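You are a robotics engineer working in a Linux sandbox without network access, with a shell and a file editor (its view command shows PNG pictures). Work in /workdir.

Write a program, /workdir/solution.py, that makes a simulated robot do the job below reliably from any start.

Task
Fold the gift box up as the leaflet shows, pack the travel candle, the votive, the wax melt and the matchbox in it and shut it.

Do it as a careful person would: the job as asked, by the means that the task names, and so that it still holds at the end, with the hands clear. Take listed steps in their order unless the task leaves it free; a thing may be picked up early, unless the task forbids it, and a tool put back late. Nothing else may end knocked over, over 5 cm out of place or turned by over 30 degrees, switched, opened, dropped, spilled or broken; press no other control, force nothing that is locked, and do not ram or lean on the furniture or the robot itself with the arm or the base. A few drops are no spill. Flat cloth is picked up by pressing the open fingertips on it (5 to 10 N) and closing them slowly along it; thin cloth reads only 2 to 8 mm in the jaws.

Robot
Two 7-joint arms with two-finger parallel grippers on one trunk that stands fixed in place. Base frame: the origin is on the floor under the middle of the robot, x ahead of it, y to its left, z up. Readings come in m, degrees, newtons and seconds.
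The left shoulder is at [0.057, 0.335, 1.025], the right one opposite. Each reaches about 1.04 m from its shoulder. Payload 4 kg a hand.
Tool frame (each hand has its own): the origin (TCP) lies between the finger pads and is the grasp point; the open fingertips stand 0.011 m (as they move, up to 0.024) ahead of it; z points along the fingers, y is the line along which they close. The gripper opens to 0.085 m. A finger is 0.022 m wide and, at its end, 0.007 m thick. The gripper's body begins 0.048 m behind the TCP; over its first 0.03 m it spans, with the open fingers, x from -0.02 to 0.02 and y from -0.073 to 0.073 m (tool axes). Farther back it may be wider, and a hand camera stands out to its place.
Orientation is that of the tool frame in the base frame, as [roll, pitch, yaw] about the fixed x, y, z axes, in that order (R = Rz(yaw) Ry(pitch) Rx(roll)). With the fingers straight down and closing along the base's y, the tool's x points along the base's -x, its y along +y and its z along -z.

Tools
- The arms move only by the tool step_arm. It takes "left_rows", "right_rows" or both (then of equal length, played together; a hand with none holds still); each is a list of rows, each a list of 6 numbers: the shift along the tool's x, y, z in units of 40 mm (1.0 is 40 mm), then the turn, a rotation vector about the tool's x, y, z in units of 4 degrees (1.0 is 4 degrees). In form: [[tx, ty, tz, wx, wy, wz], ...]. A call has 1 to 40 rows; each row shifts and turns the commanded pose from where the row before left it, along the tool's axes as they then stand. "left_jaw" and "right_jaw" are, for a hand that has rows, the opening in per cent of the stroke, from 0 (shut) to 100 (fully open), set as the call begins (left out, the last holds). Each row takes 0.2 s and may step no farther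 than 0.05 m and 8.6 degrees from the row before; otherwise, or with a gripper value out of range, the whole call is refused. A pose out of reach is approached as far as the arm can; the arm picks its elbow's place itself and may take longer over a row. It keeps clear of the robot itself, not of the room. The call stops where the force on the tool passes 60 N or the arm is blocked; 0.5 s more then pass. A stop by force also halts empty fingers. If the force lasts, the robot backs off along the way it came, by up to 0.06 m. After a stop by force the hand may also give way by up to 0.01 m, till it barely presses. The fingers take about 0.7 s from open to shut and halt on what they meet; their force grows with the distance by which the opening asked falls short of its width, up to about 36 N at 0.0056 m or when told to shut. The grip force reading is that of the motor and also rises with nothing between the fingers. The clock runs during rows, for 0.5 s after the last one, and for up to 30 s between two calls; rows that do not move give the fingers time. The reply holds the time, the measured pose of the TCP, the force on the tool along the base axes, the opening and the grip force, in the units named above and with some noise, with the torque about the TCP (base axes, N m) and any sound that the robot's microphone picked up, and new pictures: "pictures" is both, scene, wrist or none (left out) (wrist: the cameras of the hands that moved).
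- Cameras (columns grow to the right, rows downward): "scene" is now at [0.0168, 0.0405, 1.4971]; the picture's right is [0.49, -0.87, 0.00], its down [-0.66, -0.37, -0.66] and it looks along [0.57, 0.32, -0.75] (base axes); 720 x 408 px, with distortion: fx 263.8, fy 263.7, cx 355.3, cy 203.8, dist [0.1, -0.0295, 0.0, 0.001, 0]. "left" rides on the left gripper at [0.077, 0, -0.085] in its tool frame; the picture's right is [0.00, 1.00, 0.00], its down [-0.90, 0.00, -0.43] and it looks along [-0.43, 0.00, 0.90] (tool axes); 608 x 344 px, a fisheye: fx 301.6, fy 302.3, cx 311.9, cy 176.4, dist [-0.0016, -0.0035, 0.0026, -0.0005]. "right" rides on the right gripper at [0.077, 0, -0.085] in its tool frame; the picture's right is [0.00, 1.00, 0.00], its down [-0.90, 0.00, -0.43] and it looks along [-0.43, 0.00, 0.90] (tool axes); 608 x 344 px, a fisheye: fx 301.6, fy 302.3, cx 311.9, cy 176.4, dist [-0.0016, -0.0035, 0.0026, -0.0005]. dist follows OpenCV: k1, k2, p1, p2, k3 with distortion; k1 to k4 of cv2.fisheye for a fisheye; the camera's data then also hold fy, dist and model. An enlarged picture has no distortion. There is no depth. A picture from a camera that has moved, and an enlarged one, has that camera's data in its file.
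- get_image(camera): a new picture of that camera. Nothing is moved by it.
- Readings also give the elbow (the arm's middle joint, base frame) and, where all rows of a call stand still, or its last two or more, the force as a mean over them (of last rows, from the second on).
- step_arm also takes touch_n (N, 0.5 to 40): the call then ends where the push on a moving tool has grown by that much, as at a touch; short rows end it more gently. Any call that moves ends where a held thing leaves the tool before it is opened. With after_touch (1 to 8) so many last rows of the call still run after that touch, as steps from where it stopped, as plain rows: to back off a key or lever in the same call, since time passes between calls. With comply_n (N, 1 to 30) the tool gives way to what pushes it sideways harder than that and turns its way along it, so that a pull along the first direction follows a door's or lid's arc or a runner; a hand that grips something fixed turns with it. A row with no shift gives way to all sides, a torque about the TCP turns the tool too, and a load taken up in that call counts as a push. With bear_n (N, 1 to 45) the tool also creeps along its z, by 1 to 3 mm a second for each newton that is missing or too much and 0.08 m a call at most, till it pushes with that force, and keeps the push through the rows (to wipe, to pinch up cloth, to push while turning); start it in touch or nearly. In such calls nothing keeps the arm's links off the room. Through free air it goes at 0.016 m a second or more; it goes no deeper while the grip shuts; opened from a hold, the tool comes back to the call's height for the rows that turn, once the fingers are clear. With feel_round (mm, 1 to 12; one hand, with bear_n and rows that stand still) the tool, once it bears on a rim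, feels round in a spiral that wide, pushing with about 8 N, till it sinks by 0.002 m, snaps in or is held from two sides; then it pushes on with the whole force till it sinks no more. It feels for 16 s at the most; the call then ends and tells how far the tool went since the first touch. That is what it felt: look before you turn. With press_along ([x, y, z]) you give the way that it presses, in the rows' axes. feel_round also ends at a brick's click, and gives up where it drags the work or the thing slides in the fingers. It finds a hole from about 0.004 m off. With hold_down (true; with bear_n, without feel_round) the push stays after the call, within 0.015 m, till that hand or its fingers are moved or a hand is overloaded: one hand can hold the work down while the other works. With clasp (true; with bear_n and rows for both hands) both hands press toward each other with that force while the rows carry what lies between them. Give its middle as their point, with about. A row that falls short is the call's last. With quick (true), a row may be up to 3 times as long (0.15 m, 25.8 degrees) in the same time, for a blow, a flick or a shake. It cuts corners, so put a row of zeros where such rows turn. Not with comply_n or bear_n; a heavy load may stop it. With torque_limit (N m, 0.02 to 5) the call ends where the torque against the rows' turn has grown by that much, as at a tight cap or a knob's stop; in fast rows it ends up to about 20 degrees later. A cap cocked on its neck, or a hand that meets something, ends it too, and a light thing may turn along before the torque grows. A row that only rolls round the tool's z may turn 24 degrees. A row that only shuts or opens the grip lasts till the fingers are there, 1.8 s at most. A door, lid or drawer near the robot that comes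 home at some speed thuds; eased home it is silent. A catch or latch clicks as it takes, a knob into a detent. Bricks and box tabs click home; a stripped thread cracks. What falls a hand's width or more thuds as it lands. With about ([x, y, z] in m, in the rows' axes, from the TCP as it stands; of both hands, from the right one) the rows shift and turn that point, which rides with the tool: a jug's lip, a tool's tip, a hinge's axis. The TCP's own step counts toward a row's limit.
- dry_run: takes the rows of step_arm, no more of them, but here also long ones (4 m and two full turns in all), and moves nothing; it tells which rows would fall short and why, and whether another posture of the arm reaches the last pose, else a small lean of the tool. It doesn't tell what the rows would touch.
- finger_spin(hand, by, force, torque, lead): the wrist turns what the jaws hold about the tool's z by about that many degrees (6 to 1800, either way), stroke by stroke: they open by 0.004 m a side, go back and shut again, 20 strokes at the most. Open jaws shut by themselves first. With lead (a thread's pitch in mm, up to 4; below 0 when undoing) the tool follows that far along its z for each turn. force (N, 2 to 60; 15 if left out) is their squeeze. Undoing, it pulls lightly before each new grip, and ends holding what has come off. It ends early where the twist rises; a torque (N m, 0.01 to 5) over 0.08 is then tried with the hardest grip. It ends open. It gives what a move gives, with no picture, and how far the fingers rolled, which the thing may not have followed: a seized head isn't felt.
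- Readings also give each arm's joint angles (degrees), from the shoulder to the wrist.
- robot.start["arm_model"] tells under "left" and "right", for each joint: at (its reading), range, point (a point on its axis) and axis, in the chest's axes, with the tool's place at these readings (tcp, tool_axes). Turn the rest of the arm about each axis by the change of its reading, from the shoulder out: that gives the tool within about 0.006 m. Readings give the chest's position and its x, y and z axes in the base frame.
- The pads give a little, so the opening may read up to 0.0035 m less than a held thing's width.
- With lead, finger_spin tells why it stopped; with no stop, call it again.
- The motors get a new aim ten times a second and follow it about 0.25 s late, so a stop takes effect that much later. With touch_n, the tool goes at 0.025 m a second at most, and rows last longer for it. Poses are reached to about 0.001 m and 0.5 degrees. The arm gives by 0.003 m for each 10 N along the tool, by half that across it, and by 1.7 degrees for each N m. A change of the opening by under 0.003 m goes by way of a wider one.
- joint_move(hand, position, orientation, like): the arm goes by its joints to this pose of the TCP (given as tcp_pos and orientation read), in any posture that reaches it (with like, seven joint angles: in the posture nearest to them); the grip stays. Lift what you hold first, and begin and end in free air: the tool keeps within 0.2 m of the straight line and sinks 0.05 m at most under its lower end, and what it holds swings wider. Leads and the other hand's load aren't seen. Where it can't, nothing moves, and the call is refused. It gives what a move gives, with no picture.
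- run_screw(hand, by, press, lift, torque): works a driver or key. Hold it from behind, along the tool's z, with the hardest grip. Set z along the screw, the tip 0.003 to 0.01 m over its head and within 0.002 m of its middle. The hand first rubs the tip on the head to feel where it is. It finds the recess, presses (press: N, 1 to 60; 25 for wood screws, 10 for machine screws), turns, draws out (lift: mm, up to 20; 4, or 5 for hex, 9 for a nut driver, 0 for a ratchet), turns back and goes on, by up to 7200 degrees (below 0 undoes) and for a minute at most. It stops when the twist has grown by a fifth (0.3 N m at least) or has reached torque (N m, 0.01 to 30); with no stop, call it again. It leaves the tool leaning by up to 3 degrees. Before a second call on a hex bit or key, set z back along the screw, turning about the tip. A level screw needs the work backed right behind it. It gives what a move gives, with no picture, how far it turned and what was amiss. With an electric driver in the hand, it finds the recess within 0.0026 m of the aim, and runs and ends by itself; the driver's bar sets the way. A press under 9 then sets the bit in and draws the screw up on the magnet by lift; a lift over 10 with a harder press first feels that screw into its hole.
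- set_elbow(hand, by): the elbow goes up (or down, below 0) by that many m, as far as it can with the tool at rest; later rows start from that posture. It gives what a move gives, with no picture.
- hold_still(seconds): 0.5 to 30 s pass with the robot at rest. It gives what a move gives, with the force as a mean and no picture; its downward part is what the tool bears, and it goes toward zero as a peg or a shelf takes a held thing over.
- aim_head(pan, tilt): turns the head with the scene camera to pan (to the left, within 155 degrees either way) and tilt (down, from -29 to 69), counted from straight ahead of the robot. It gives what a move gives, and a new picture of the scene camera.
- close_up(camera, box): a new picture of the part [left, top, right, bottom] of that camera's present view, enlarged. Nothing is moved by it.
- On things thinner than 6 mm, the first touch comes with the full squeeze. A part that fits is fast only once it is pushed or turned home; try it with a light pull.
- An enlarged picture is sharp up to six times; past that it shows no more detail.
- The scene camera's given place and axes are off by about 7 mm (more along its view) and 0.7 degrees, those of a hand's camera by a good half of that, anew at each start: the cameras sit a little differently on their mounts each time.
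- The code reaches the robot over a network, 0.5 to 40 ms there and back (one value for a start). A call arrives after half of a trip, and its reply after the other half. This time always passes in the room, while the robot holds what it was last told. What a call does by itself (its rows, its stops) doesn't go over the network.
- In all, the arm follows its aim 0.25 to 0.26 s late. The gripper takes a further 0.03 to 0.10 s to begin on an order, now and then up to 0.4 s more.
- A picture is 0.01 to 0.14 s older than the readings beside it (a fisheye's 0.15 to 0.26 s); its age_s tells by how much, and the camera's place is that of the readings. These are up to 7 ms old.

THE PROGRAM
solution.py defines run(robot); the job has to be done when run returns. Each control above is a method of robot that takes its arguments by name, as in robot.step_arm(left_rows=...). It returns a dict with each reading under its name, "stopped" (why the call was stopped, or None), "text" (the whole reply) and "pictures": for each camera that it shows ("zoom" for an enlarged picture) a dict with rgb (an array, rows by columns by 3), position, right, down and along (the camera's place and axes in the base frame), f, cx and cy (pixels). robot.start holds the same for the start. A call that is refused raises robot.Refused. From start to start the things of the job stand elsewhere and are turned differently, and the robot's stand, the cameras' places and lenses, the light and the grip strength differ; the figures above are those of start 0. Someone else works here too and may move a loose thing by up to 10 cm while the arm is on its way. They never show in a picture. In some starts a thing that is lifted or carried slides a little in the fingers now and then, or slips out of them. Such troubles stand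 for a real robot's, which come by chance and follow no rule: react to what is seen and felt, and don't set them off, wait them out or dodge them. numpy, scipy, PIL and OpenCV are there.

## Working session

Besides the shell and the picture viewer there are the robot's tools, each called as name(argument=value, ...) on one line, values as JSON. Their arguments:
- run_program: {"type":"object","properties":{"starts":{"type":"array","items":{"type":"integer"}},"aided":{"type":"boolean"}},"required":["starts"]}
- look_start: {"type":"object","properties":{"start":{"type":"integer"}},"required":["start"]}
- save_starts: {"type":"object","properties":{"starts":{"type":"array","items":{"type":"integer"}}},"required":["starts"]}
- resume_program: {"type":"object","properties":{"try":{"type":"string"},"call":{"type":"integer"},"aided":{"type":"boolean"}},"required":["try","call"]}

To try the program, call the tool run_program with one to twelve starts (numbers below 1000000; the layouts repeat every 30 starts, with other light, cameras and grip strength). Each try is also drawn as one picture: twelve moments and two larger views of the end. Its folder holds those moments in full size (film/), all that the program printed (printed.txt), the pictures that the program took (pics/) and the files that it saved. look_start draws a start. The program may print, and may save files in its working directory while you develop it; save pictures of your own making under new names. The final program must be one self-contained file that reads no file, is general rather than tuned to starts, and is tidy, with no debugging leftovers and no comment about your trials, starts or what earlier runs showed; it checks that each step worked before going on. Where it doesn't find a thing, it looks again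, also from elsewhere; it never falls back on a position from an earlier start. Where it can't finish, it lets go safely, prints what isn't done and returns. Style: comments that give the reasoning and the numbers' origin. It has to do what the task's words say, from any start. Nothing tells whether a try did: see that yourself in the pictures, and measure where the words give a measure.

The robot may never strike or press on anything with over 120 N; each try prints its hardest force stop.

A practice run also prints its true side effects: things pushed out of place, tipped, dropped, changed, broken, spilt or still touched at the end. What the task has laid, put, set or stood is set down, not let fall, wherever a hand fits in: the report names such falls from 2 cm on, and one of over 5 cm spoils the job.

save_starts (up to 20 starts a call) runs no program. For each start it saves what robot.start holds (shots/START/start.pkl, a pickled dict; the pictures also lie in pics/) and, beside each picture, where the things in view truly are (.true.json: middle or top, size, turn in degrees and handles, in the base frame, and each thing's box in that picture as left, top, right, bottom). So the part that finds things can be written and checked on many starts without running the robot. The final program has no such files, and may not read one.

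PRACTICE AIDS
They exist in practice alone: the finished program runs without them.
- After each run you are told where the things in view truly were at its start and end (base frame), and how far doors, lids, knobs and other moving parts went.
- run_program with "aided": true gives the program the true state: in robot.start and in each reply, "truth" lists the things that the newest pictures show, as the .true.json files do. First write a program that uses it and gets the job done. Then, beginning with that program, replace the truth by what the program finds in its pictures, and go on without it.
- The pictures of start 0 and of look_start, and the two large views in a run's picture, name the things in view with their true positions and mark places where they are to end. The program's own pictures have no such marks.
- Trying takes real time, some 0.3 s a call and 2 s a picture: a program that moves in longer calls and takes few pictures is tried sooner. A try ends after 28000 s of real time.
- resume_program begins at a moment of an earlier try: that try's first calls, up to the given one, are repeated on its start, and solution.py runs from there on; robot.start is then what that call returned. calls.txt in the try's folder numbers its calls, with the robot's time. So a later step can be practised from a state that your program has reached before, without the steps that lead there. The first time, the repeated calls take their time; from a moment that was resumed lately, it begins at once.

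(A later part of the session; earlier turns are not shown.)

```bash
cd /workdir && cat src/60* src/70*
```

```text
# ---------------------------------------------------------------------------------------------
# The folds as ways of the fingertips
# ---------------------------------------------------------------------------------------------
# A crease springs back by about half of its deepest bend, so a panel that is to stand upright is
# first laid right over. Shut fingers are 22 mm wide on their flat sides, and 14 mm thick at the
# bevelled end. The flat side lifts a cut edge by friction; the bevel would press it down.

HALF_WIDTH, HALF_THICK = 11.0, 7.0
HOVER = 70.0  # the fingertips' height between steps, well over the 38 mm walls


def profile(points, camera, x=0.0, tilt=0.0):
    """Stances from (y, z) points in one upright plane; the hand leans toward +y."""
    return stances([(x, y, z) for y, z in points], camera, tilt, 90)


def pressing_stances(spots, tilts, leans=range(0, 360, 20), cameras=range(0, 360, 30)):
    """Stances in which the lowest corner or edge of the shut fingertips is on one of the spots."""
    poses = np.array([stance(*choice) for choice in itertools.product(spots, cameras, tilts, leans)])
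    axes = tool_pose(poses, 0)[1]
    poses[:, :3] += (axes[:, :, :2] * (np.tanh(6 * axes[:, 2:, :2]) * (HALF_WIDTH, HALF_THICK))).sum(2)
    return poses


def clear_of_card(poses, states):
    """Those stances whose hand stays off the card's raised panels in all of these states."""
    points = np.vstack([Card(dict(state, x=0, y=0, z=0, yaw=0)).points() for state in states])
    tcp, axes = tool_pose(poses, 0)
    model = hand_spheres(0)
    centres = tcp[:, None] + model[:, :3] @ axes.transpose(0, 2, 1)
    gaps = cKDTree(points[points[:, 2] > 8]).query(centres)[0] - model[:, 3]
    return poses[(gaps.min(1) > 4) & ((centres[:, :, 2] - model[:, 3])[:, FINGER_SPHERES:].min(1) > 20)]


SIDES_UP = {f"{side} side": 90 for side in SIDE_NAME.values()}
EARS_IN = {name: 90 for name in PANELS if name.endswith("ear")}
TRAY = {**SIDES_UP, **EARS_IN, "front": 90, "top": 87, "inner": 92}
LID_READY = {**TRAY, "flap": 88, "left wing": 88, "right wing": 88}
LID_PANELS = ("back", "lid", "flap", "left wing", "right wing")


class Worker:
    """The hand that folds. Its ways are given in the fold's frame."""

    def __init__(self, scene, hand, frame, camera):
        self.scene, self.arms, self.hand, self.frame, self.camera = scene, scene.arms, hand, frame, camera

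    def go(self, way, opening=None, **options):
        return self.arms.go(self.hand, stances_placed(self.frame, way), opening, **options)

    def relax(self):
        self.arms.resync(self.hand)

    def lift_edge(self, hinge, length, push, top, camera, half=HALF_WIDTH):
        """Press against a flat panel's cut edge and take it along its arc, up to that angle.

        hinge is a frame whose y points out along the panel. The finger slides in on the table, as
        the edge is only 3 mm high.
        """
        arms, hand = self.arms, self.hand
        inward = toward(self.frame[3] + hinge[3] - 90)
        self.go(stances(placed(hinge, [(0, length + half + 5, z) for z in (50, 6)]), camera), wait=1)
        arms.touch(hand, -UP * 12)
        arms.bear(hand, -UP, 2, inward * 5, step=1, wait=1)
        arms.bear(hand, inward, push, wait=6)
        start = arms.stance(hand)
        arms.go(hand, [moved(start, inward * (length * (1 - np.cos(a)) + 1) + UP * length * np.sin(a))
                       for a in np.radians(np.arange(5, top + 1, 5))])


class Fold:
    """A step for two hands, in the box's frame.

    ways are the worker's whole ways, by the azimuth of its camera. holds are the stances from which
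    the other hand can hold the card down. presses are that hand's second stances, if it needs any.
    result holds the angles that the step should leave, and least those that count as done.
    """

    opening = 0.0
    force = 28.0  # the holder's push; with the table's friction it outweighs the worker's 18 N
    presses = None

    def frame(self, card):
        return card.frame()

    def low_points(self, height=10):
        """Where the worker's fingertips come down below that height."""
        way = sampled(next(iter(self.ways.values())))
        return way[way[:, 2] < height, :3]

    def done(self, card):
        return all(card[name] >= angle for name, angle in self.least.items())

    def plan(self, planner, frame):
        """The margin, the worker, its camera's azimuth and the holder's stance that suit best."""
        best = (HOPELESS, None, None, None)
        sweeps = [(*planner.sweep(hand, stances_placed(frame, way), self.opening), hand, camera)
                  for hand in HANDS for camera, way in self.ways.items()]
        for margin, busy, hand, camera in sorted(sweeps, key=lambda sweep: -sweep[0]):
            if margin > best[0]:
                beside, hold = planner.best_stance(other(hand), stances_placed(frame, self.holds), busy)
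                margin = min(margin, beside)
            if margin > best[0] and self.presses is not None:
                margin = min(margin, planner.best_stance(other(hand), stances_placed(frame, self.presses), busy[-1])[0])
            if margin > best[0]:
                best = (margin, hand, camera, hold)
        return best


class Crease(Fold):
    """Lift a panel by its edge, get under it and lay it right over."""

    def __init__(self, name, length, push, spots, state):
        self.name, self.length, self.push = name, length, push
        self.task = f"fold up the {name}"
        self.result, self.least = {name: 86}, {name: 74}
        _, hinge, axis, outline = PANELS[name]
        middle = hinge + axis * ((outline.mean(0) - hinge) @ axis)
        self.hinge = vec(*middle[:2], 0, azimuth(np.cross(UP, axis)) - 90)
        # Places of the finger's inner corner. Let go, the lifted panel stays some 25 degrees up. The
        # corner then runs round the hinge on the panel's outer face, at 0.7 of its length.
        radius = 0.7 * length
        self.back_off = [(length + 4, 18), (length + 0.7 * push + 4, 6)]
        self.under = [(length + 2, 3), (length - 4, 5), (0.55 * length, 0.42 * length), (0.2 * length, 0.58 * length)]
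        self.over = [self.on_face(angle, radius) for angle in (100, 115, 130, 145, 160, 170)]
        self.away = [self.on_face(angle, radius + more) for angle, more in ((150, 4), (120, 12), (100, 22))]
        self.hover = (length + 5, HOVER)
        points = [self.hover, (length + 20, 0), self.over[2], self.over[-1]]
        self.ways = {self.hinge[3] + side: self.stances(points, self.hinge[3] + side) for side in (90, -90)}
        states = [{**state, name: angle} for angle in (90, 130, 170)]
        self.holds = clear_of_card(pressing_stances(spots, (20, 28, 36)), states)

    def frame(self, card):
        return card.lid_frame() if self.name in LID_PANELS else card.frame()

    @staticmethod
    def on_face(angle, radius):
        return (radius * toward(angle) + THICK / 2 * toward(angle - 90))[:2] + (0, THICK / 2)

    def stances(self, corners, camera):
        """From places of the finger's inner corner, as distances out from the hinge and up."""
        return stances(placed(self.hinge, [(0, out + HALF_WIDTH, z) for out, z in corners]), camera)

    def work(self, worker):
        camera = worker.camera
        if worker.scene.card[self.name] < 20:
            worker.lift_edge(self.hinge, self.length, self.push, 50, camera)
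            worker.go(self.stances(self.back_off, camera), step=10)
            worker.relax()
        else:
            worker.go(self.stances(self.back_off, camera), step=20)
        worker.go(self.stances(self.under + self.over, camera), step=6)
        worker.arms.bear(worker.hand, -UP, 20, wait=3)
        worker.go(self.stances(self.away + [self.hover], camera), step=14)


def side_crease(sx):
    return Crease(f"{SIDE_NAME[sx]} side", SIDE_EDGE - SIDE_HINGE, 14, [(-30 * sx, y, THICK) for y in (-25, 0, 25)], SIDES_UP)


def wing_crease(sx):
    return Crease(f"{SIDE_NAME[sx]} wing", WING_EDGE - WING_HINGE, 18, [(-25 * sx, y, THICK) for y in (140, 170)], LID_READY)


def flap_crease():
    return Crease("flap", FLAP_EDGE - FLAP_HINGE, 18, [(x, 140, THICK) for x in (-25, 0, 25)], TRAY)


class Ears(Fold):
    """Sweep the two ears of one standing side wall round to lie along its inside."""

    def __init__(self, sx):
        self.sx, self.side = sx, f"{SIDE_NAME[sx]} side"
        self.task = f"turn in the {SIDE_NAME[sx]} ears"
        self.names = {sy: f"{SIDE_NAME[sx]} {end} ear" for sy, end in ((-1, "front"), (1, "back"))}
        self.result = {**dict.fromkeys(self.names.values(), 84), self.side: 86}
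        self.least = {**dict.fromkeys(self.names.values(), 66), self.side: 74}
        outline = [(115, 0, HOVER), (115, 58, 8), (74, 97, 7), (38, 60, 10), (38, 0, 10)]
        points = [(sx * x, sy * y, z) for sy in (-1, 1) for x, y, z in outline]
        self.ways = {camera: stances(points, camera) for camera in (-90, 90)}
        holds = pressing_stances([(-32 * sx, 0, THICK)], (20, 28, 36))
        self.holds = clear_of_card(holds, [{**SIDES_UP, **EARS_IN}])

    def work(self, worker):
        def go(points, sy=1, **options):
            worker.go(stances(np.multiply(points, (self.sx, sy, 1)), worker.camera), **options)

        # An arc of 36 mm round the ear's hinge, 7 to 10 mm up so that it clears the flat card.
        angles = vec(-68, -48, -30, -14, 0, 11, 22, 35, 50, 68, 86, 104, 122, 138)
        radii = np.interp(angles, (-68, -48, 0, 35), (39, 36, 35.5, 37))
        arc = vec(74, EAR_HINGE, 0) + radii[:, None] * toward(90 + angles) + np.outer(np.interp(angles, (22, 68), (7, 10)), UP)
        for sy, name in self.names.items():
            if worker.scene.card[name] < self.least[name]:
                go([(115, 56, 48), (115, 58, 8)], sy, step=25)
                go(arc, sy, step=14)
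                go([(38, 38, 14), (30, 45, 50)], sy, step=20)
        # The sweeps bend the wall outward; a push past the upright sets it back.
        go([(105, 0, 50), (100, 0, 15)])
        go([(86, 0, 15), (100, 0, 15)], step=4)
        go([(115, 0, HOVER)])


class Front(Fold):
    """Raise the front wall, roll the inner wall over it, pinch the two together and press the tabs home."""

    task = "fold the front wall over and lock it"
    result, least = {"front": 89, "top": 87, "inner": 92}, {"front": 80, "top": 60}
    opening = 8.0
    # Places of the finger's inner corner. The inner wall is lifted first and then pushed on, which
    # raises the front wall too and ends with the inner wall hanging into the box.
    back_off = [(-133, 32), (-148, 20), (-148, 5)]
    roll = [(-132, 5), (-125, 15), (-114, 31), (-100, 44), (-88, 51), (-73, 56), (-58, 57), (-45, 54),
            (-40, 48), (-38, 42), (-38, 37)]

    def __init__(self):
        points = [(-155, HOVER), (-160, 5), (-100, 50), (-49, 37)]
        # The hand rolls with its flat side and then turns a quarter, to close across the wall.
        self.ways = {(camera, camera + quarter): np.vstack([profile(points, camera), profile([(-47, 37), (-60, 12)], camera + quarter)])
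                     for camera in (-90, 90) for quarter in (90, -90)}
        spots = [(x, y, THICK) for x, y in ((-18, 36), (0, 38), (18, 36))]
        self.holds = clear_of_card(pressing_stances(spots, (20, 28, 36)), [TRAY])
        self.presses = np.vstack([pressing_stances([(54 * sx, -60, WALL_HEIGHT)], (35, 42), 90 - 90 * sx + vec(-40, -20, 0, 20, 40))
                                  for sx in (-1, 1)])

    def work(self, worker):
        camera, spun = worker.camera
        card = worker.scene.card
        if card["front"] + card["top"] + card["inner"] < 20:
            worker.lift_edge(vec(0, -102, 0, 180), 37, 10, 70, camera)
            worker.go(profile(np.subtract(self.back_off, (HALF_WIDTH, 0)), camera), step=12)
            worker.relax()
        else:
            worker.go(profile(np.subtract(self.back_off[1:], (HALF_WIDTH, 0)), camera), step=20)
        worker.go(profile(np.subtract(self.roll, (HALF_WIDTH, 0)), camera), step=8, wait=1)
        worker.go(profile([(-47, 37)], spun))
        worker.go(profile([(-53, 37), (-53, 15)], spun), 30, step=4, wait=1)
        worker.go(profile([(-60.7, 12)], spun), self.opening, step=3, wait=3)
        self.press_home(worker)
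        worker.arms.grip(worker.hand, 30, wait=2)
        worker.go(profile([(-60.7, HOVER)], spun), step=20)

    def press_home(self, worker):
        """The other hand presses on the wall's top until the tabs click into their slots."""
        arms, presser = worker.arms, other(worker.hand)
        arms.lift(presser, HOVER - 10)
        planner = worker.scene.planner(worker.scene.card.changed(self.result))
        pose = worker.scene.planner().best_stance(presser, stances_placed(worker.frame, self.presses), arms.spheres(worker.hand))[1]
        planner.travel({presser: moved(pose, UP * 22)}, stay=[worker.hand])
        arms.touch(presser, -UP * 26)
        for force in (15, 25, 40):
            arms.bear(presser, -UP, force, wait=6)
        arms.lift(presser, 40)


class Back(Fold):
    """Raise the back wall by the flap. Only a pull bends its crease rather than the lid's.

    The wall does not stay up until the lid is shut, and is laid back for the lid's own folds.
    """

    task = "raise the back wall"
    result, least = {"back": 6, "lid": 6, "flap": 50, "base": -3}, {"flap": 20}
    opening = 20.0
    pull = [(25, 40), (45, 30), (68, 23), (84, 14)]  # angles of the back wall and of the lid
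    lay_back = [(65, 12), (45, 11), (20, 10), (0, 0)]

    def __init__(self):
        points = [(FLAP_EDGE + 12, HOVER), (FLAP_EDGE + 12, 0)] + [self.held(*angles) for angles in self.pull]
        self.ways = {camera: profile(points, camera) for camera in (0, 180)}
        states = [{**TRAY, "back": back, "lid": lid} for back, lid in ((10, 60), (45, 35), (70, 28), (88, 18))]
        spots = [(x, y, THICK) for x in (-25, 0, 25) for y in (-12, 8)]
        self.holds = clear_of_card(pressing_stances(spots, (20, 28, 36)), states)

    @staticmethod
    def held(back, lid):
        """The fingertips' place while they hold the upright flap 8 mm from its crease."""
        return lid_point(back, lid, FLAP_HINGE - LID_HINGE) + (0, 8)

    def work(self, worker):
        camera, length, wide = worker.camera, FLAP_EDGE - LID_HINGE, 50
        if worker.scene.card["lid"] < 12:
            worker.lift_edge(vec(0, LID_HINGE, 0, 0), length, 4, 55, camera, HALF_THICK)
            worker.go(profile([(212, 105), (239, 80), (257, 60)], camera), step=15)
            worker.relax()
        # The lid now stays some 20 degrees up. The outer finger gets behind its end and brings it
        # up between the open fingers, 18 mm deep.
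        scoop = [(255, 90), (245, 60), (245, 26)] + [lid_point(*angles, length) - (0, 18) for angles in ((4, 20), (10, 32), (10, 44), (10, 55))]
        scoop = profile(np.subtract(scoop, (wide / 2, 0)), camera)
        worker.go(scoop[:3], wide, step=20)
        worker.go(scoop[3:], step=12, wait=1)
        worker.go(profile([self.held(10, 55)], camera), 0, step=6, wait=3)
        if worker.arms.width(worker.hand) > THICK / 2:
            worker.go(profile([self.held(*angles) for angles in self.pull], camera), step=12, wait=2)
            worker.go(profile([self.held(*angles) for angles in self.lay_back], camera), step=14)
        worker.arms.grip(worker.hand, 30, wait=2)
        worker.arms.lift(worker.hand, HOVER + 10)


class Shut(Fold):
    """Push the lid over from behind, while the other hand stands on the front wall as a shoehorn."""

    task = "shut the lid"
    force = 20.0
    TILT = 40

    def __init__(self):
        points = [(245, HOVER), (245, 12), (215, 12), (170, 90), (100, 125), (25, 100), (15, 40)]
        self.ways = {camera: profile(points, camera, tilt=self.TILT) for camera in (-90,)}
        self.holds = np.array([stance((x, -64, WALL_HEIGHT), -90, tilt, lean)
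                               for x in (-25, 0, 25) for tilt, lean in ((18, -90), (22, -120), (22, -60))])


# ---------------------------------------------------------------------------------------------
# Keeping track of the table, the box and the things
# ---------------------------------------------------------------------------------------------

USUAL_TABLE = 740.0  # only the first guess at its height; pictures and a touch correct it
TALLEST = 320.0  # until the table is mapped, the hands stay this high over it
# Stances that take the arms out of the scene camera's sight, tried in turn.
OUT_OF_SIGHT = [{"left": (360, 600), "right": (150, -730)}, {"left": (150, 730), "right": (360, -600)}]
ANGLE_RANGE = {"base": range(-30, 1, 3), "back": range(0, 100, 6), "lid": range(-6, 100, 6)}


class Scene:
    """What the robot knows of the room, and the looking that keeps it up to date."""

    def __init__(self, robot, arms):
        self.robot, self.arms = robot, arms
        self.errors = {camera: np.zeros(6) for camera in (*HANDS, "scene")}
        self.card = self.ground = self.wide = None
        self.things, self.packed = {}, {}
        self.calibrated = []

    def view(self, camera, picture=None):
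        if picture is None:
            picture = self.robot.get_image(camera=camera)["pictures"][camera]
        mount = np.eye(3) if camera == "scene" else self.arms.measured(camera)[1]
        blockers = [self.arms.spheres(hand) for hand in HANDS]
        return View(picture, camera, mount, self.errors[camera], np.vstack(blockers))

    def close_up(self, centre, half):
        """The scene camera's view of that many mm to either side of a point."""
        rows, columns = self.wide.labels.shape
        wide = min(self.wide.picture["f"] * half / np.linalg.norm(centre - self.wide.eye()) * 1.15, columns / 2)
        size = vec(wide, min(0.6 * wide, rows / 2))
        middle = self.wide.project(centre).clip(size, vec(columns, rows) - size)
        box = np.r_[middle - size, middle + size].round().astype(int).tolist()
        return self.view("scene", self.robot.close_up(camera="scene", box=box)["pictures"]["zoom"])

    def planner(self, card=None, without=None):
        """A planner that avoids the fixed things, the loose ones but one, and the card if given."""
        things = [thing.points() for name, thing in {**self.things, **self.packed}.items() if name != without]
        return Planner(self.arms, self.card["z"], np.vstack([self.ground.points, *things] + ([card.points()] if card else [])))

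    def survey(self):
        """Find the blank, the four things and the room that the table leaves."""
        pan, tilt = self.arms.reading["head pan, tilt"]
        table, doubt = (self.card["z"], 0.01) if self.card else (USUAL_TABLE, 20)
        planner = self.planner() if self.card else Planner(self.arms, table + TALLEST - 100, np.zeros((1, 3)))
        for parks, aside in zip(OUT_OF_SIGHT * 3, (0, 0, 35, -35, 70, -70)):
            planner.travel({hand: stance((x, y, table + TALLEST), np.sign(y) * 90) for hand, (x, y) in parks.items()})
            if aside:
                self.robot.aim_head(pan=pan + aside, tilt=min(tilt, 50))
            self.wide = self.view("scene")
            self.card = find_blank(self.wide, table, doubt)
            if self.card is None:
                continue
            self.ground = TableMap(self.wide, self.card)
            self.things = {}
            if self.search_things(THINGS):
                self.ground.complete(self.things.values())
                return
        raise Failed("could not find the blank" if self.card is None else
                     "could not find the " + ", ".join(name for name in THINGS if name not in self.things))

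    def search_things(self, names):
        """Look for things in close-ups all round the box; True if all were found."""
        middle, missing = self.card.points().mean(0) * (1, 1, 0) + UP * self.card["z"], list(names)
        for shift, half in [(0 * UP, 480)] + [(toward(angle) * 300, 330) for angle in range(0, 360, 60)]:
            view = self.close_up(middle + shift, half)
            for name in list(missing):
                thing = find_thing(view, name, self.ground, middle + shift, half + 70, 2.0)
                if thing:
                    self.things[name] = thing
                    missing.remove(name)
            if not missing:
                return True
        return False

    def notice_moved_things(self, view):
        """Someone else may move a thing by up to 100 mm."""
        for name, known in self.things.items():
            thing = find_thing(view, name, self.ground, known.foot, 130, 2.0)
            if thing and np.linalg.norm(thing.foot - known.foot) > 20:
                self.things[name] = thing

    def calibrate(self, hand):
        """Fit a hand camera's mount, and the scene camera's, to views of the flat blank from three sides."""
        for _ in range(3):
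            views = []
            heading = azimuth(self.card.frame()[:3] - SHOULDER * MIRROR[hand])
            planner = self.planner()
            for side, height in ((90, 200), (-90, 170), (0, 130)):
                middle = placed(self.card.frame(), (0, 40, height))
                poses = np.array([stance(middle - toward(heading) * back, heading + side, tilt, heading + 180)
                                  for back in range(30, 330, 30) for tilt in (0, 25)])
                margins = [planner.sweep(hand, [pose])[0] for pose in poses]
                planner.travel({hand: poses[np.argmax(np.minimum(margins, 6))]}, {hand: 0})
                self.arms.grip(hand, 0, wait=1)
                views.append(self.view(hand))
            self.card = self.refound(views[-1:])
            if not self.calibrated:
                self.feel_height(hand)
            planner.park(hand)
            views.append(self.close_up(placed(self.card.frame(), (0, 50, 0)), 300))
            self.card = self.refound(views[-1:])
            # A view from before someone moved the blank would spoil the fit.
            if all(np.linalg.norm((self.refound([view]).frame() - self.card.frame())[:2]) < 35 for view in views):
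                self.card, share, _ = fitted(self.card, views, dict(x=20, y=20, yaw=5), self.errors)
                if share > 0.8:
                    self.calibrated.append(hand)
                    return
                self.errors[hand][:] = self.errors["scene"][:] = 0
        raise Failed("the pictures of the blank do not agree")

    def feel_height(self, hand):
        """A touch on the blank gives the table's height."""
        arms, planner = self.arms, self.planner()
        spots = [spot for spot in placed(self.card.frame(), [(x, y, 30) for x in (-30, 30) for y in (-30, 20, 150)])
                 if self.ground.at(self.ground.room, spot) > 15]
        poses = np.array([stance(spot, camera) for spot in spots for camera in range(0, 360, 45)])
        planner.travel({hand: planner.best_stance(hand, poses, arms.spheres(other(hand)))[1]})
        if not arms.touch(hand, -UP * 55):
            raise Failed("felt no table under the blank")
        self.card = self.card.changed({"z": arms.tip(hand)[2] - THICK})
        arms.lift(hand)

    def refound(self, views):
        """The card, which may have been moved by a hand's width."""
        card, share, _ = fitted(self.card, views, dict(x=15, y=15, yaw=5))
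        if share > 0.75:
            return card
        trial = self.card
        for reach, step in ((120, 15), (60, 8), (24, 4)):
            for name, scale in (("x", 1), ("y", 1), ("yaw", 0.4)):
                trial = scanned(trial, views, name, trial[name] + np.arange(-reach, reach + 1, step) * scale, 0)
        trial, trial_share, _ = fitted(trial, views, dict(x=15, y=15, yaw=8))
        return trial if trial_share > share + 0.15 else card

    def look(self, cameras, changed=()):
        """Fit the card to new pictures. The panels named may have turned by any angle."""
        middle = self.card.points().mean(0)
        views = [self.close_up(middle, 330) if camera == "scene" else self.view(camera)
                 for camera in cameras if camera in (*self.calibrated, "scene")]
        card, share = self.refitted(self.card, views, changed)
        if share < 0.6:
            if "scene" not in cameras:
                views.append(self.close_up(middle, 330))
            card, share = max((card, share), self.refitted(self.refound(views), views, changed), key=lambda fit: fit[1])
        self.card = card
        for view in views:
            if view.camera == "scene":
                self.notice_moved_things(view)
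        return share

    @staticmethod
    def refitted(card, views, changed):
        for name in changed:
            card = scanned(card, views, name, ANGLE_RANGE.get(name, range(0, 125, 8)))
        # Panels that stand free can give by a few degrees; flat ones lie on the table.
        spread = {name: 10 if name in changed else 3 for name in PANELS if name in changed or abs(card[name]) > 2}
        return fitted(card, views, dict(spread, x=6, y=6, yaw=3))[:2]
```

```bash
cd /workdir && cat src/80*
```

```text
# ---------------------------------------------------------------------------------------------
# Handling the four things
# ---------------------------------------------------------------------------------------------

CARRY = 48.0  # a carried thing's foot clears the walls by 10 mm, and could fall less than 50
GRIP_HEIGHT = 5.0  # the fingertips' height over a gripped thing's foot
# Where each thing goes in the box, in this order. The fingers close across the box, where the walls and the
# neighbours leave each 12.6 mm finger 3 mm to let go. The front 13 mm stay free for the flap.
SLOTS = {"matchbox": (-34, 29.5), "travel candle": (28, 31.5), "wax melt": (29.5, -19), "votive": (-32, -21.5)}


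class Handler:
    """Picks things up and sets them down."""

    def __init__(self, scene):
        self.scene, self.arms = scene, scene.arms

    @staticmethod
    def grasps(thing, tilts):
        """Stances that close on the thing's width. A lean across that brings far things within reach."""
        cameras = np.arange(0, 360, 15) if thing.round else thing.heading + vec(0, 180)
        poses = []
        for camera, tilt, side in itertools.product(cameras, tilts, (0, 180)):
            low = GRIP_HEIGHT + 0.6 * HALF_WIDTH * np.sin(np.radians(tilt))
            past = toward(camera + side) * (low - 0.6 * thing.height) * np.tan(np.radians(tilt))
            poses.append(stance(thing.foot + past + UP * low, camera, tilt, camera + side))
        return np.array(poses)

    def best_grasp(self, thing, hands=HANDS, tilts=(0,)):
        """The margin, hand and stance of the best grasp; of two good ones, that of the nearer arm."""
        planner = self.scene.planner(self.scene.card.changed({"z": self.scene.card["z"] - 8}), without=thing.name)
        nobody = np.zeros((1, 4))
        found = [(*planner.best_stance(hand, self.grasps(thing, tilts), nobody, self.opening(thing)), hand) for hand in hands]
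        margin, pose, hand = max(found, key=lambda f: min(f[0], 8) - np.linalg.norm(f[1][:3] - SHOULDER * MIRROR[f[2]]) / 100)
        return margin, hand, pose

    @staticmethod
    def opening(thing):
        return min(thing.width + 24, STROKE)

    def holds(self, hand, thing):
        return abs(self.arms.width(hand) - thing.width) < 8

    def pick(self, name, hand, tilts=(0,)):
        """Grip a thing and lift it. Returns it as gripped and the grasp, or None if it has to be planned anew."""
        scene, arms = self.scene, self.arms
        for _ in range(3):
            thing = scene.things[name]
            margin, _, grasp = self.best_grasp(thing, [hand], tilts)
            if margin < -4:
                return None
            scene.planner(scene.card).travel({hand: moved(grasp, UP * 60)}, {hand: self.opening(thing)})
            arms.grip(hand, self.opening(thing), wait=1)
            seen = find_thing(scene.view(hand), name, scene.ground, thing.foot, 130, 1.0)
            if seen is None:
                self.find_again(name, hand)
                continue
            scene.things[name] = seen
            if np.linalg.norm(seen.foot - thing.foot) < 15 and (seen.round or abs(wrap(2 * (seen.heading - thing.heading))) < 30):
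                break
        else:
            return None
        grasp = moved(grasp, seen.foot - thing.foot)
        if not seen.round:
            turned = wrap(2 * (seen.heading - thing.heading)) / 2
            grasp = stances_placed(vec(*seen.foot, turned), moved(grasp, -seen.foot))
        arms.go(hand, [moved(grasp, UP * 45), moved(grasp, UP * (seen.height + 2))], step=20)
        if arms.go(hand, grasp, step=4, touch_n=5) and arms.tip(hand)[2] > grasp[2] + 3:
            arms.lift(hand)
            return None
        # Asking for 8 mm less than the width gives the full squeeze.
        arms.move({hand: stance_of(*arms.aim[hand], seen.width - 8)}, {hand: seen.width - 8}, wait=3)
        grasp = arms.stance(hand)
        arms.shift(hand, UP * CARRY, step=12)
        if self.holds(hand, seen):
            del scene.things[name]
            return seen, grasp
        self.find_again(name, hand)
        return None

    def find_again(self, name, hand):
        """Get the hand out of the way and look for a thing all over the table."""
        planner = self.scene.planner(self.scene.card)
        for each in (hand, other(hand)):
            planner.park(each)
            if self.scene.search_things([name]):
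                return
        raise Failed(f"lost sight of the {name}")

    def carry(self, hand, thing, grasp, foot, turned):
        """Carry the gripped thing to hang over a place, turned by that much; False if it slipped out."""
        goal = stances_placed(vec(*foot, turned), moved(grasp, -thing.foot))
        load = thing.points((0,)) - grasp[:3]
        self.scene.planner(self.scene.card).travel({hand: moved(goal, UP * (CARRY + thing.foot[2] - foot[2]))}, load={hand: load})
        return self.holds(hand, thing)

    def set_down(self, hand, thing, grasp, foot, turned):
        """Lower the thing until it stands, and let go. Returns by how much it came to rest too high."""
        arms = self.arms
        goal = stances_placed(vec(*foot, turned), moved(grasp, -thing.foot))
        arms.go(hand, np.r_[goal[:2], arms.stance(hand)[2], goal[3:]])
        arms.go(hand, moved(goal, -UP * 6), step=4, touch_n=3)
        high = arms.stance(hand)[2] - goal[2]
        if high > 12 and self.holds(hand, thing):
            arms.lift(hand, CARRY - high)
            return high
        arms.move({hand: stance_of(*arms.aim[hand], thing.width + 5)}, {hand: thing.width + 5}, wait=3)
        arms.lift(hand, HOVER)
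        return 0.0

    def set_aside(self, name, keep_clear):
        """Move a thing to a bare place, away from some points."""
        scene = self.scene
        for _ in range(4):
            thing = scene.things[name]
            _, hand, grasp = self.best_grasp(thing, tilts=(0, 15, 30, 42))
            if self.bare_place(thing, hand, grasp, keep_clear) is None:
                hand = other(hand)
            held = self.pick(name, hand, (0, 15, 30, 42))
            if held is None:
                continue
            thing, grasp = held
            foot = self.bare_place(thing, hand, grasp, keep_clear)
            if foot is not None and not self.carry(hand, thing, grasp, foot, 0):
                self.find_again(name, hand)
                continue
            place = thing.foot if foot is None else foot
            self.set_down(hand, thing, grasp, place, 0)
            scene.things[name] = Thing(name, place, thing.heading)
            if foot is not None:
                return
        raise Failed(f"could not move the {name} aside")

    def bare_place(self, thing, hand, grasp, keep_clear):
        """The nearest place for a thing with room for the fingers, in easy reach; None if there is none."""
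        places = bare_places(self.scene, keep_clear, [t.foot for t in self.scene.things.values() if t.name != thing.name])
        cost = np.linalg.norm(places - thing.foot, axis=1) + np.linalg.norm(places - keep_clear.mean(0), axis=1)
        planner = self.scene.planner(self.scene.card.changed({"z": self.scene.card["z"] - 8}), without=thing.name)
        for place in places[np.argsort(cost)][:150]:
            upright = stance(place + UP * GRIP_HEIGHT, grasp[5])
            if all(planner.sweep(hand, [pose], self.opening(thing))[0] > 4 for pose in (moved(grasp, place - thing.foot), upright)):
                return place
        return None

    def packing_stance(self, name, hand, camera):
        """The degrees to spare and the stance at a thing's slot, with the camera near that azimuth if it is all one."""
        frame = self.scene.card.frame()
        poses = np.array([stance(placed(frame, (*SLOTS[name], THICK + GRIP_HEIGHT)), frame[3] + side) for side in (90, -90)])
        return max(zip(postures(hand, poses)[0], poses), key=lambda pair: min(pair[0], 15) - abs(wrap(pair[1][5] - camera)) / 90)

    def pack(self, name):
        scene = self.scene
        for _ in range(5):
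            thing = scene.things[name]
            hands = [hand for hand in HANDS if self.packing_stance(name, hand, 0)[0] > -4]
            if not hands:
                raise Failed("no arm reaches into the box")
            margin, hand, _ = self.best_grasp(thing, hands)
            if margin < 0:
                self.set_aside(name, scene.card.points())
                continue
            held = self.pick(name, hand)
            if held is None:
                continue
            thing, grasp = held
            for _ in range(3):
                frame = scene.card.frame()
                foot = placed(frame, (*SLOTS[name], THICK))
                camera = self.packing_stance(name, hand, grasp[5])[1][5]
                if not self.carry(hand, thing, grasp, foot, camera - grasp[5]):
                    break
                self.arms.grip(hand, self.arms.opening[hand], wait=1)
                scene.look([hand, "scene"])
                now = scene.card.frame()
                if np.linalg.norm(now[:2] - frame[:2]) > 15:
                    continue
                foot = placed(now, (*SLOTS[name], THICK))
                if not self.holds(hand, thing):
                    break
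                if not self.set_down(hand, thing, grasp, foot, camera + now[3] - frame[3] - grasp[5]):
                    scene.packed[name] = Thing(name, foot, now[3] + 90)
                    return
            else:
                raise Failed(f"the {name} does not go into the box")
            self.find_again(name, hand)
        raise Failed(f"could not pack the {name}")


def bare_places(scene, keep_clear, taken):
    """Places on the table for a thing: 38 mm from its edge, 62 from some points and 90 from other things."""
    ground = scene.ground
    places = ground.grid[::3, ::3][ground.room[::3, ::3] > 38] * (1, 1, 0) + UP * scene.card["z"]
    places = places[cKDTree(keep_clear[:, :2]).query(places[:, :2])[0] > 62]
    return places[(cdist(places, np.reshape(taken, (-1, 3))) > 90).all(1)]


# ---------------------------------------------------------------------------------------------
# Sliding the box to where both arms can work on it
# ---------------------------------------------------------------------------------------------

FLAT_OUTLINE = np.vstack([along_outline(panel[3], 30) for panel in PANELS.values()])
PIVOT = vec(0, 45, 0)  # the blank's middle
FOOTING = np.vstack([PANELS["base"][3], (0, 150, 0)])
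LEAST_MARGIN, GOOD_MARGIN = -4.0, 6.0


def placed_all(frames, points):
    return points @ turn_about(UP, frames[:, 3]).transpose(0, 2, 1) + frames[:, None, :3]


class Stager:
    """Chooses working places and slides the box to them.

    It is slid by a standing side wall. The flat blank can only be drawn along under two fingertips,
    which slip too much to turn it, and is moved no farther than the first fold needs.
    """

    def __init__(self, scene, handler):
        self.scene, self.handler, self.arms = scene, handler, scene.arms
        points = scene.ground.points
        self.bare = Planner(self.arms, scene.card["z"], points)
        self.fixed = cKDTree(points[points[:, 2] < scene.ground.level + 5, :2])
        self.refusals = {}

    def walls(self):
        """The middles of the standing side walls, 24 mm up: there the fingers clear what is packed."""
        angles = {sx: self.scene.card[f"{name} side"] for sx, name in SIDE_NAME.items()}
        return [vec(sx * (SIDE_HINGE + 28 * toward(angle)[0]), 0, 24) for sx, angle in angles.items() if angle > 70]

    def supported(self, frames):
        """Whether the base and the lid's middle lie on the table, and the blank is 22 mm from the fixed things."""
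        ground = self.scene.ground
        gaps = self.fixed.query(placed_all(frames, FLAT_OUTLINE)[..., :2], distance_upper_bound=50)[0].min(1)
        return (ground.at(ground.room, placed_all(frames, FOOTING)).min(1) >= 15) & (gaps >= 22)

    def margin(self, frame, fold):
        ground = self.scene.ground
        if ground.at(ground.room, placed(frame, fold.low_points())).min(initial=99) < 15:
            return HOPELESS
        return fold.plan(self.bare, frame)[0]

    def serves(self, frame, folds, needed):
        """Whether all the folds have that margin at a frame. One that hasn't is tried first next time."""
        for fold in sorted(folds, key=lambda fold: -self.refusals.get(fold, 0)):
            if self.margin(frame, fold) < needed:
                self.refusals[fold] = max(self.refusals.values(), default=0) + 1
                return False
        return True

    def candidates(self):
        """Frames for the blank, the likeliest first."""
        ground, here = self.scene.ground, self.scene.card.frame()
        yaws = range(0, 360, 15) if self.walls() else here[3:]
        frames = np.array([(x, y, here[2], yaw) for x in range(350, 680, 25) for y in range(-450, 451, 25) for yaw in yaws], float)
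        frames = frames[ground.at(ground.room, frames) > 70]
        frames = frames[self.supported(frames)]
        if not self.walls():
            return frames[np.argsort(np.linalg.norm(frames - here, axis=1))]
        # The arms do best with the blank midway between them, its lid pointing 15 degrees ahead of either side.
        middle = frames[:, :3] + toward(frames[:, 3] + 90) * 50
        askew = np.abs(np.abs(wrap(frames[:, 3] + 90)) - 75)
        cost = np.hypot(middle[:, 0] - 480, 0.7 * middle[:, 1]) + np.minimum(2 * askew, 60) + 0.3 * np.abs(wrap(frames[:, 3] - here[3]))
        return frames[np.argsort(cost)]

    def slides(self, goal):
        """Ways of frames from here to the goal that keep the blank on the table and off the fixed things."""
        ground, here = self.scene.ground, self.scene.card.frame()
        start, end = (placed(frame, PIVOT) for frame in (here, goal))
        turned = wrap(goal[3] - here[3])
        random = np.random.default_rng(0)
        for trial in range(40):
            aside = np.r_[random.normal(0, 45, 2), 0] * (trial > 2)
            shares = ((0, 1), (0, 0), (1, 1))[trial] if trial < 3 else np.sort(random.uniform(-0.2, 1.2, 2)).clip(0, 1)
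            ends = [start + share * (end - start) + aside for share in shares]
            way = sampled([stance(start, 0), stance(ends[0], 0), stance(ends[1], turned), stance(end, turned)], 15, 5)
            yaws = here[3] + way[:, 5]
            frames = np.c_[way[:, :3] - turn_about(UP, yaws) @ PIVOT, yaws]
            edges = placed_all(frames, FLAT_OUTLINE)
            gaps = self.fixed.query(edges[..., :2], distance_upper_bound=50)[0].min(1)
            gone = np.linalg.norm(way[:, :3] - start, axis=1)
            room = ground.at(ground.room, way)
            # The blank may start in touch with something, but must then draw away from it.
            if (gaps >= np.minimum(gaps[0] - 3 + 0.3 * gone, 18)).all() and room.min() > min(50, room[0] - 5):
                yield frames, edges.reshape(-1, 3)

    def in_the_way(self, swept, working):
        """The things to move: those that the card would meet, and those where the fingers have to work."""
        return [name for name, thing in self.scene.things.items()
                if np.linalg.norm((swept - thing.foot)[:, :2], axis=1).min() < thing.radius + 12
                or np.linalg.norm((working - thing.foot)[:, :2], axis=1).min() < thing.radius + 28]

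    def driver(self, frames):
        """The margin, hand and stances that can slide the box along a way."""
        grips = itertools.product(self.walls(), (90, -90)) if self.walls() else itertools.product([UP * THICK], range(0, 360, 90))
        ways = [np.c_[placed_all(frames, point[None])[:, 0], np.zeros((len(frames), 2)), frames[:, 3] + side] for point, side in grips]
        options = [(self.bare.sweep(hand, way[np.r_[:len(way):4, -1]], self.opening())[0], hand, way) for hand in HANDS for way in ways]
        return max(options, key=lambda option: option[0] + min(postures(option[1], option[2][[0, -1]])[0].min(), 40) / 100)

    def opening(self):
        return 20.0 if self.walls() else STROKE

    def slide_to(self, goal):
        """The hand and stances of a slide, the points swept and the few things in its way; None if there is none."""
        slides = [(way, swept, self.in_the_way(swept, placed(goal, FLAT_OUTLINE))) for way, swept in self.slides(goal)]
        for way, swept, moves in sorted(slides, key=lambda slide: len(slide[2]) + len(slide[0]) / 100)[:3]:
            reach, hand, poses = self.driver(way)
            places = bare_places(self.scene, swept, [t.foot for name, t in self.scene.things.items() if name not in moves])
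            if reach > LEAST_MARGIN and len(places) >= 25 * len(moves):
                return hand, poses, swept, moves
        return None

    def working_place(self, folds):
        """The frame that serves the longest run of folds from the first on."""
        here = self.scene.card.frame()
        frames, folds = self.candidates()[:500], folds if self.walls() else folds[:1]
        for needed in (GOOD_MARGIN, 2, LEAST_MARGIN):
            best, count = None, 0
            for frame in [here] * bool(self.supported(here[None])[0]) + list(frames):
                if self.serves(frame, folds[:count + 1], needed) and (frame is here or self.slide_to(frame)):
                    best, count = frame, count + 1
                    while count < len(folds) and self.serves(frame, [folds[count]], needed):
                        count += 1
                    if count == len(folds):
                        break
            if count:
                return best
        raise Failed("found no place where both arms can work on the box")

    def slide(self, goal):
        scene, arms = self.scene, self.arms
        hand, way, swept, moves = self.slide_to(goal)
        before = scene.card.frame()
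        for name in moves:
            self.handler.set_aside(name, np.vstack([swept, scene.card.points()]))
        park = self.bare.parking_stance(other(hand), postures(hand, way[::3])[1])
        scene.planner(scene.card).travel({hand: moved(way[0], UP * HOVER), other(hand): park}, {hand: self.opening()})
        scene.look([hand, "scene"])
        now = scene.card.frame()
        start = stances_placed(vec(*now[:3], now[3] - before[3]), moved(way[0], -before[:3]))
        if np.linalg.norm(start - way[0]) > 15 or self.in_the_way(swept, swept[:1]):
            return
        way = way + np.linspace(1, 0, len(way))[:, None] * (start - way[0])
        arms.go(hand, [moved(start, UP * 40), moved(start, UP * 18)], step=20)
        if self.walls():
            if not arms.go(hand, start, step=4, touch_n=3):
                arms.go(hand, start, 0, wait=3)
                arms.go(hand, way, step=25, wait=1)
                arms.go(hand, way[-1], self.opening(), wait=2)
        else:
            arms.touch(hand, -UP * 26)
            arms.bear(hand, -UP, 8, wait=3)
            # The card follows by about five sixths.
            way[:, :3] = arms.stance(hand)[:3] + 1.2 * (way[:, :3] - start[:3])
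            arms.go(hand, way, step=10, bear_n=8)
        arms.lift(hand, HOVER + 40)
        scene.card = scene.card.changed({"x": goal[0], "y": goal[1], "yaw": goal[3]})
        scene.card = scene.refound([scene.close_up(goal[:3], 400)])
        scene.look([hand, "scene"])

    def stage(self, folds):
        """See to it that the first of these folds can be done. A slide serves as many of them as it can."""
        scene, goal = self.scene, None
        for _ in range(7):
            here = scene.card.frame()
            arrived = goal is not None and np.linalg.norm(placed(here, FLAT_OUTLINE) - placed(goal, FLAT_OUTLINE), axis=1).max() < 12
            if arrived or self.serves(here, folds[:1], 0):
                for name in self.in_the_way(scene.card.points(), placed(here, folds[0].low_points(45))):
                    self.handler.set_aside(name, np.vstack([scene.card.points(), placed(here, FLAT_OUTLINE)]))
                return
            if goal is None or not self.walls() or self.slide_to(goal) is None:
                goal = self.working_place(folds)
            if (goal != here).any():
                self.slide(goal)
        raise Failed("could not slide the box to a working place")
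```

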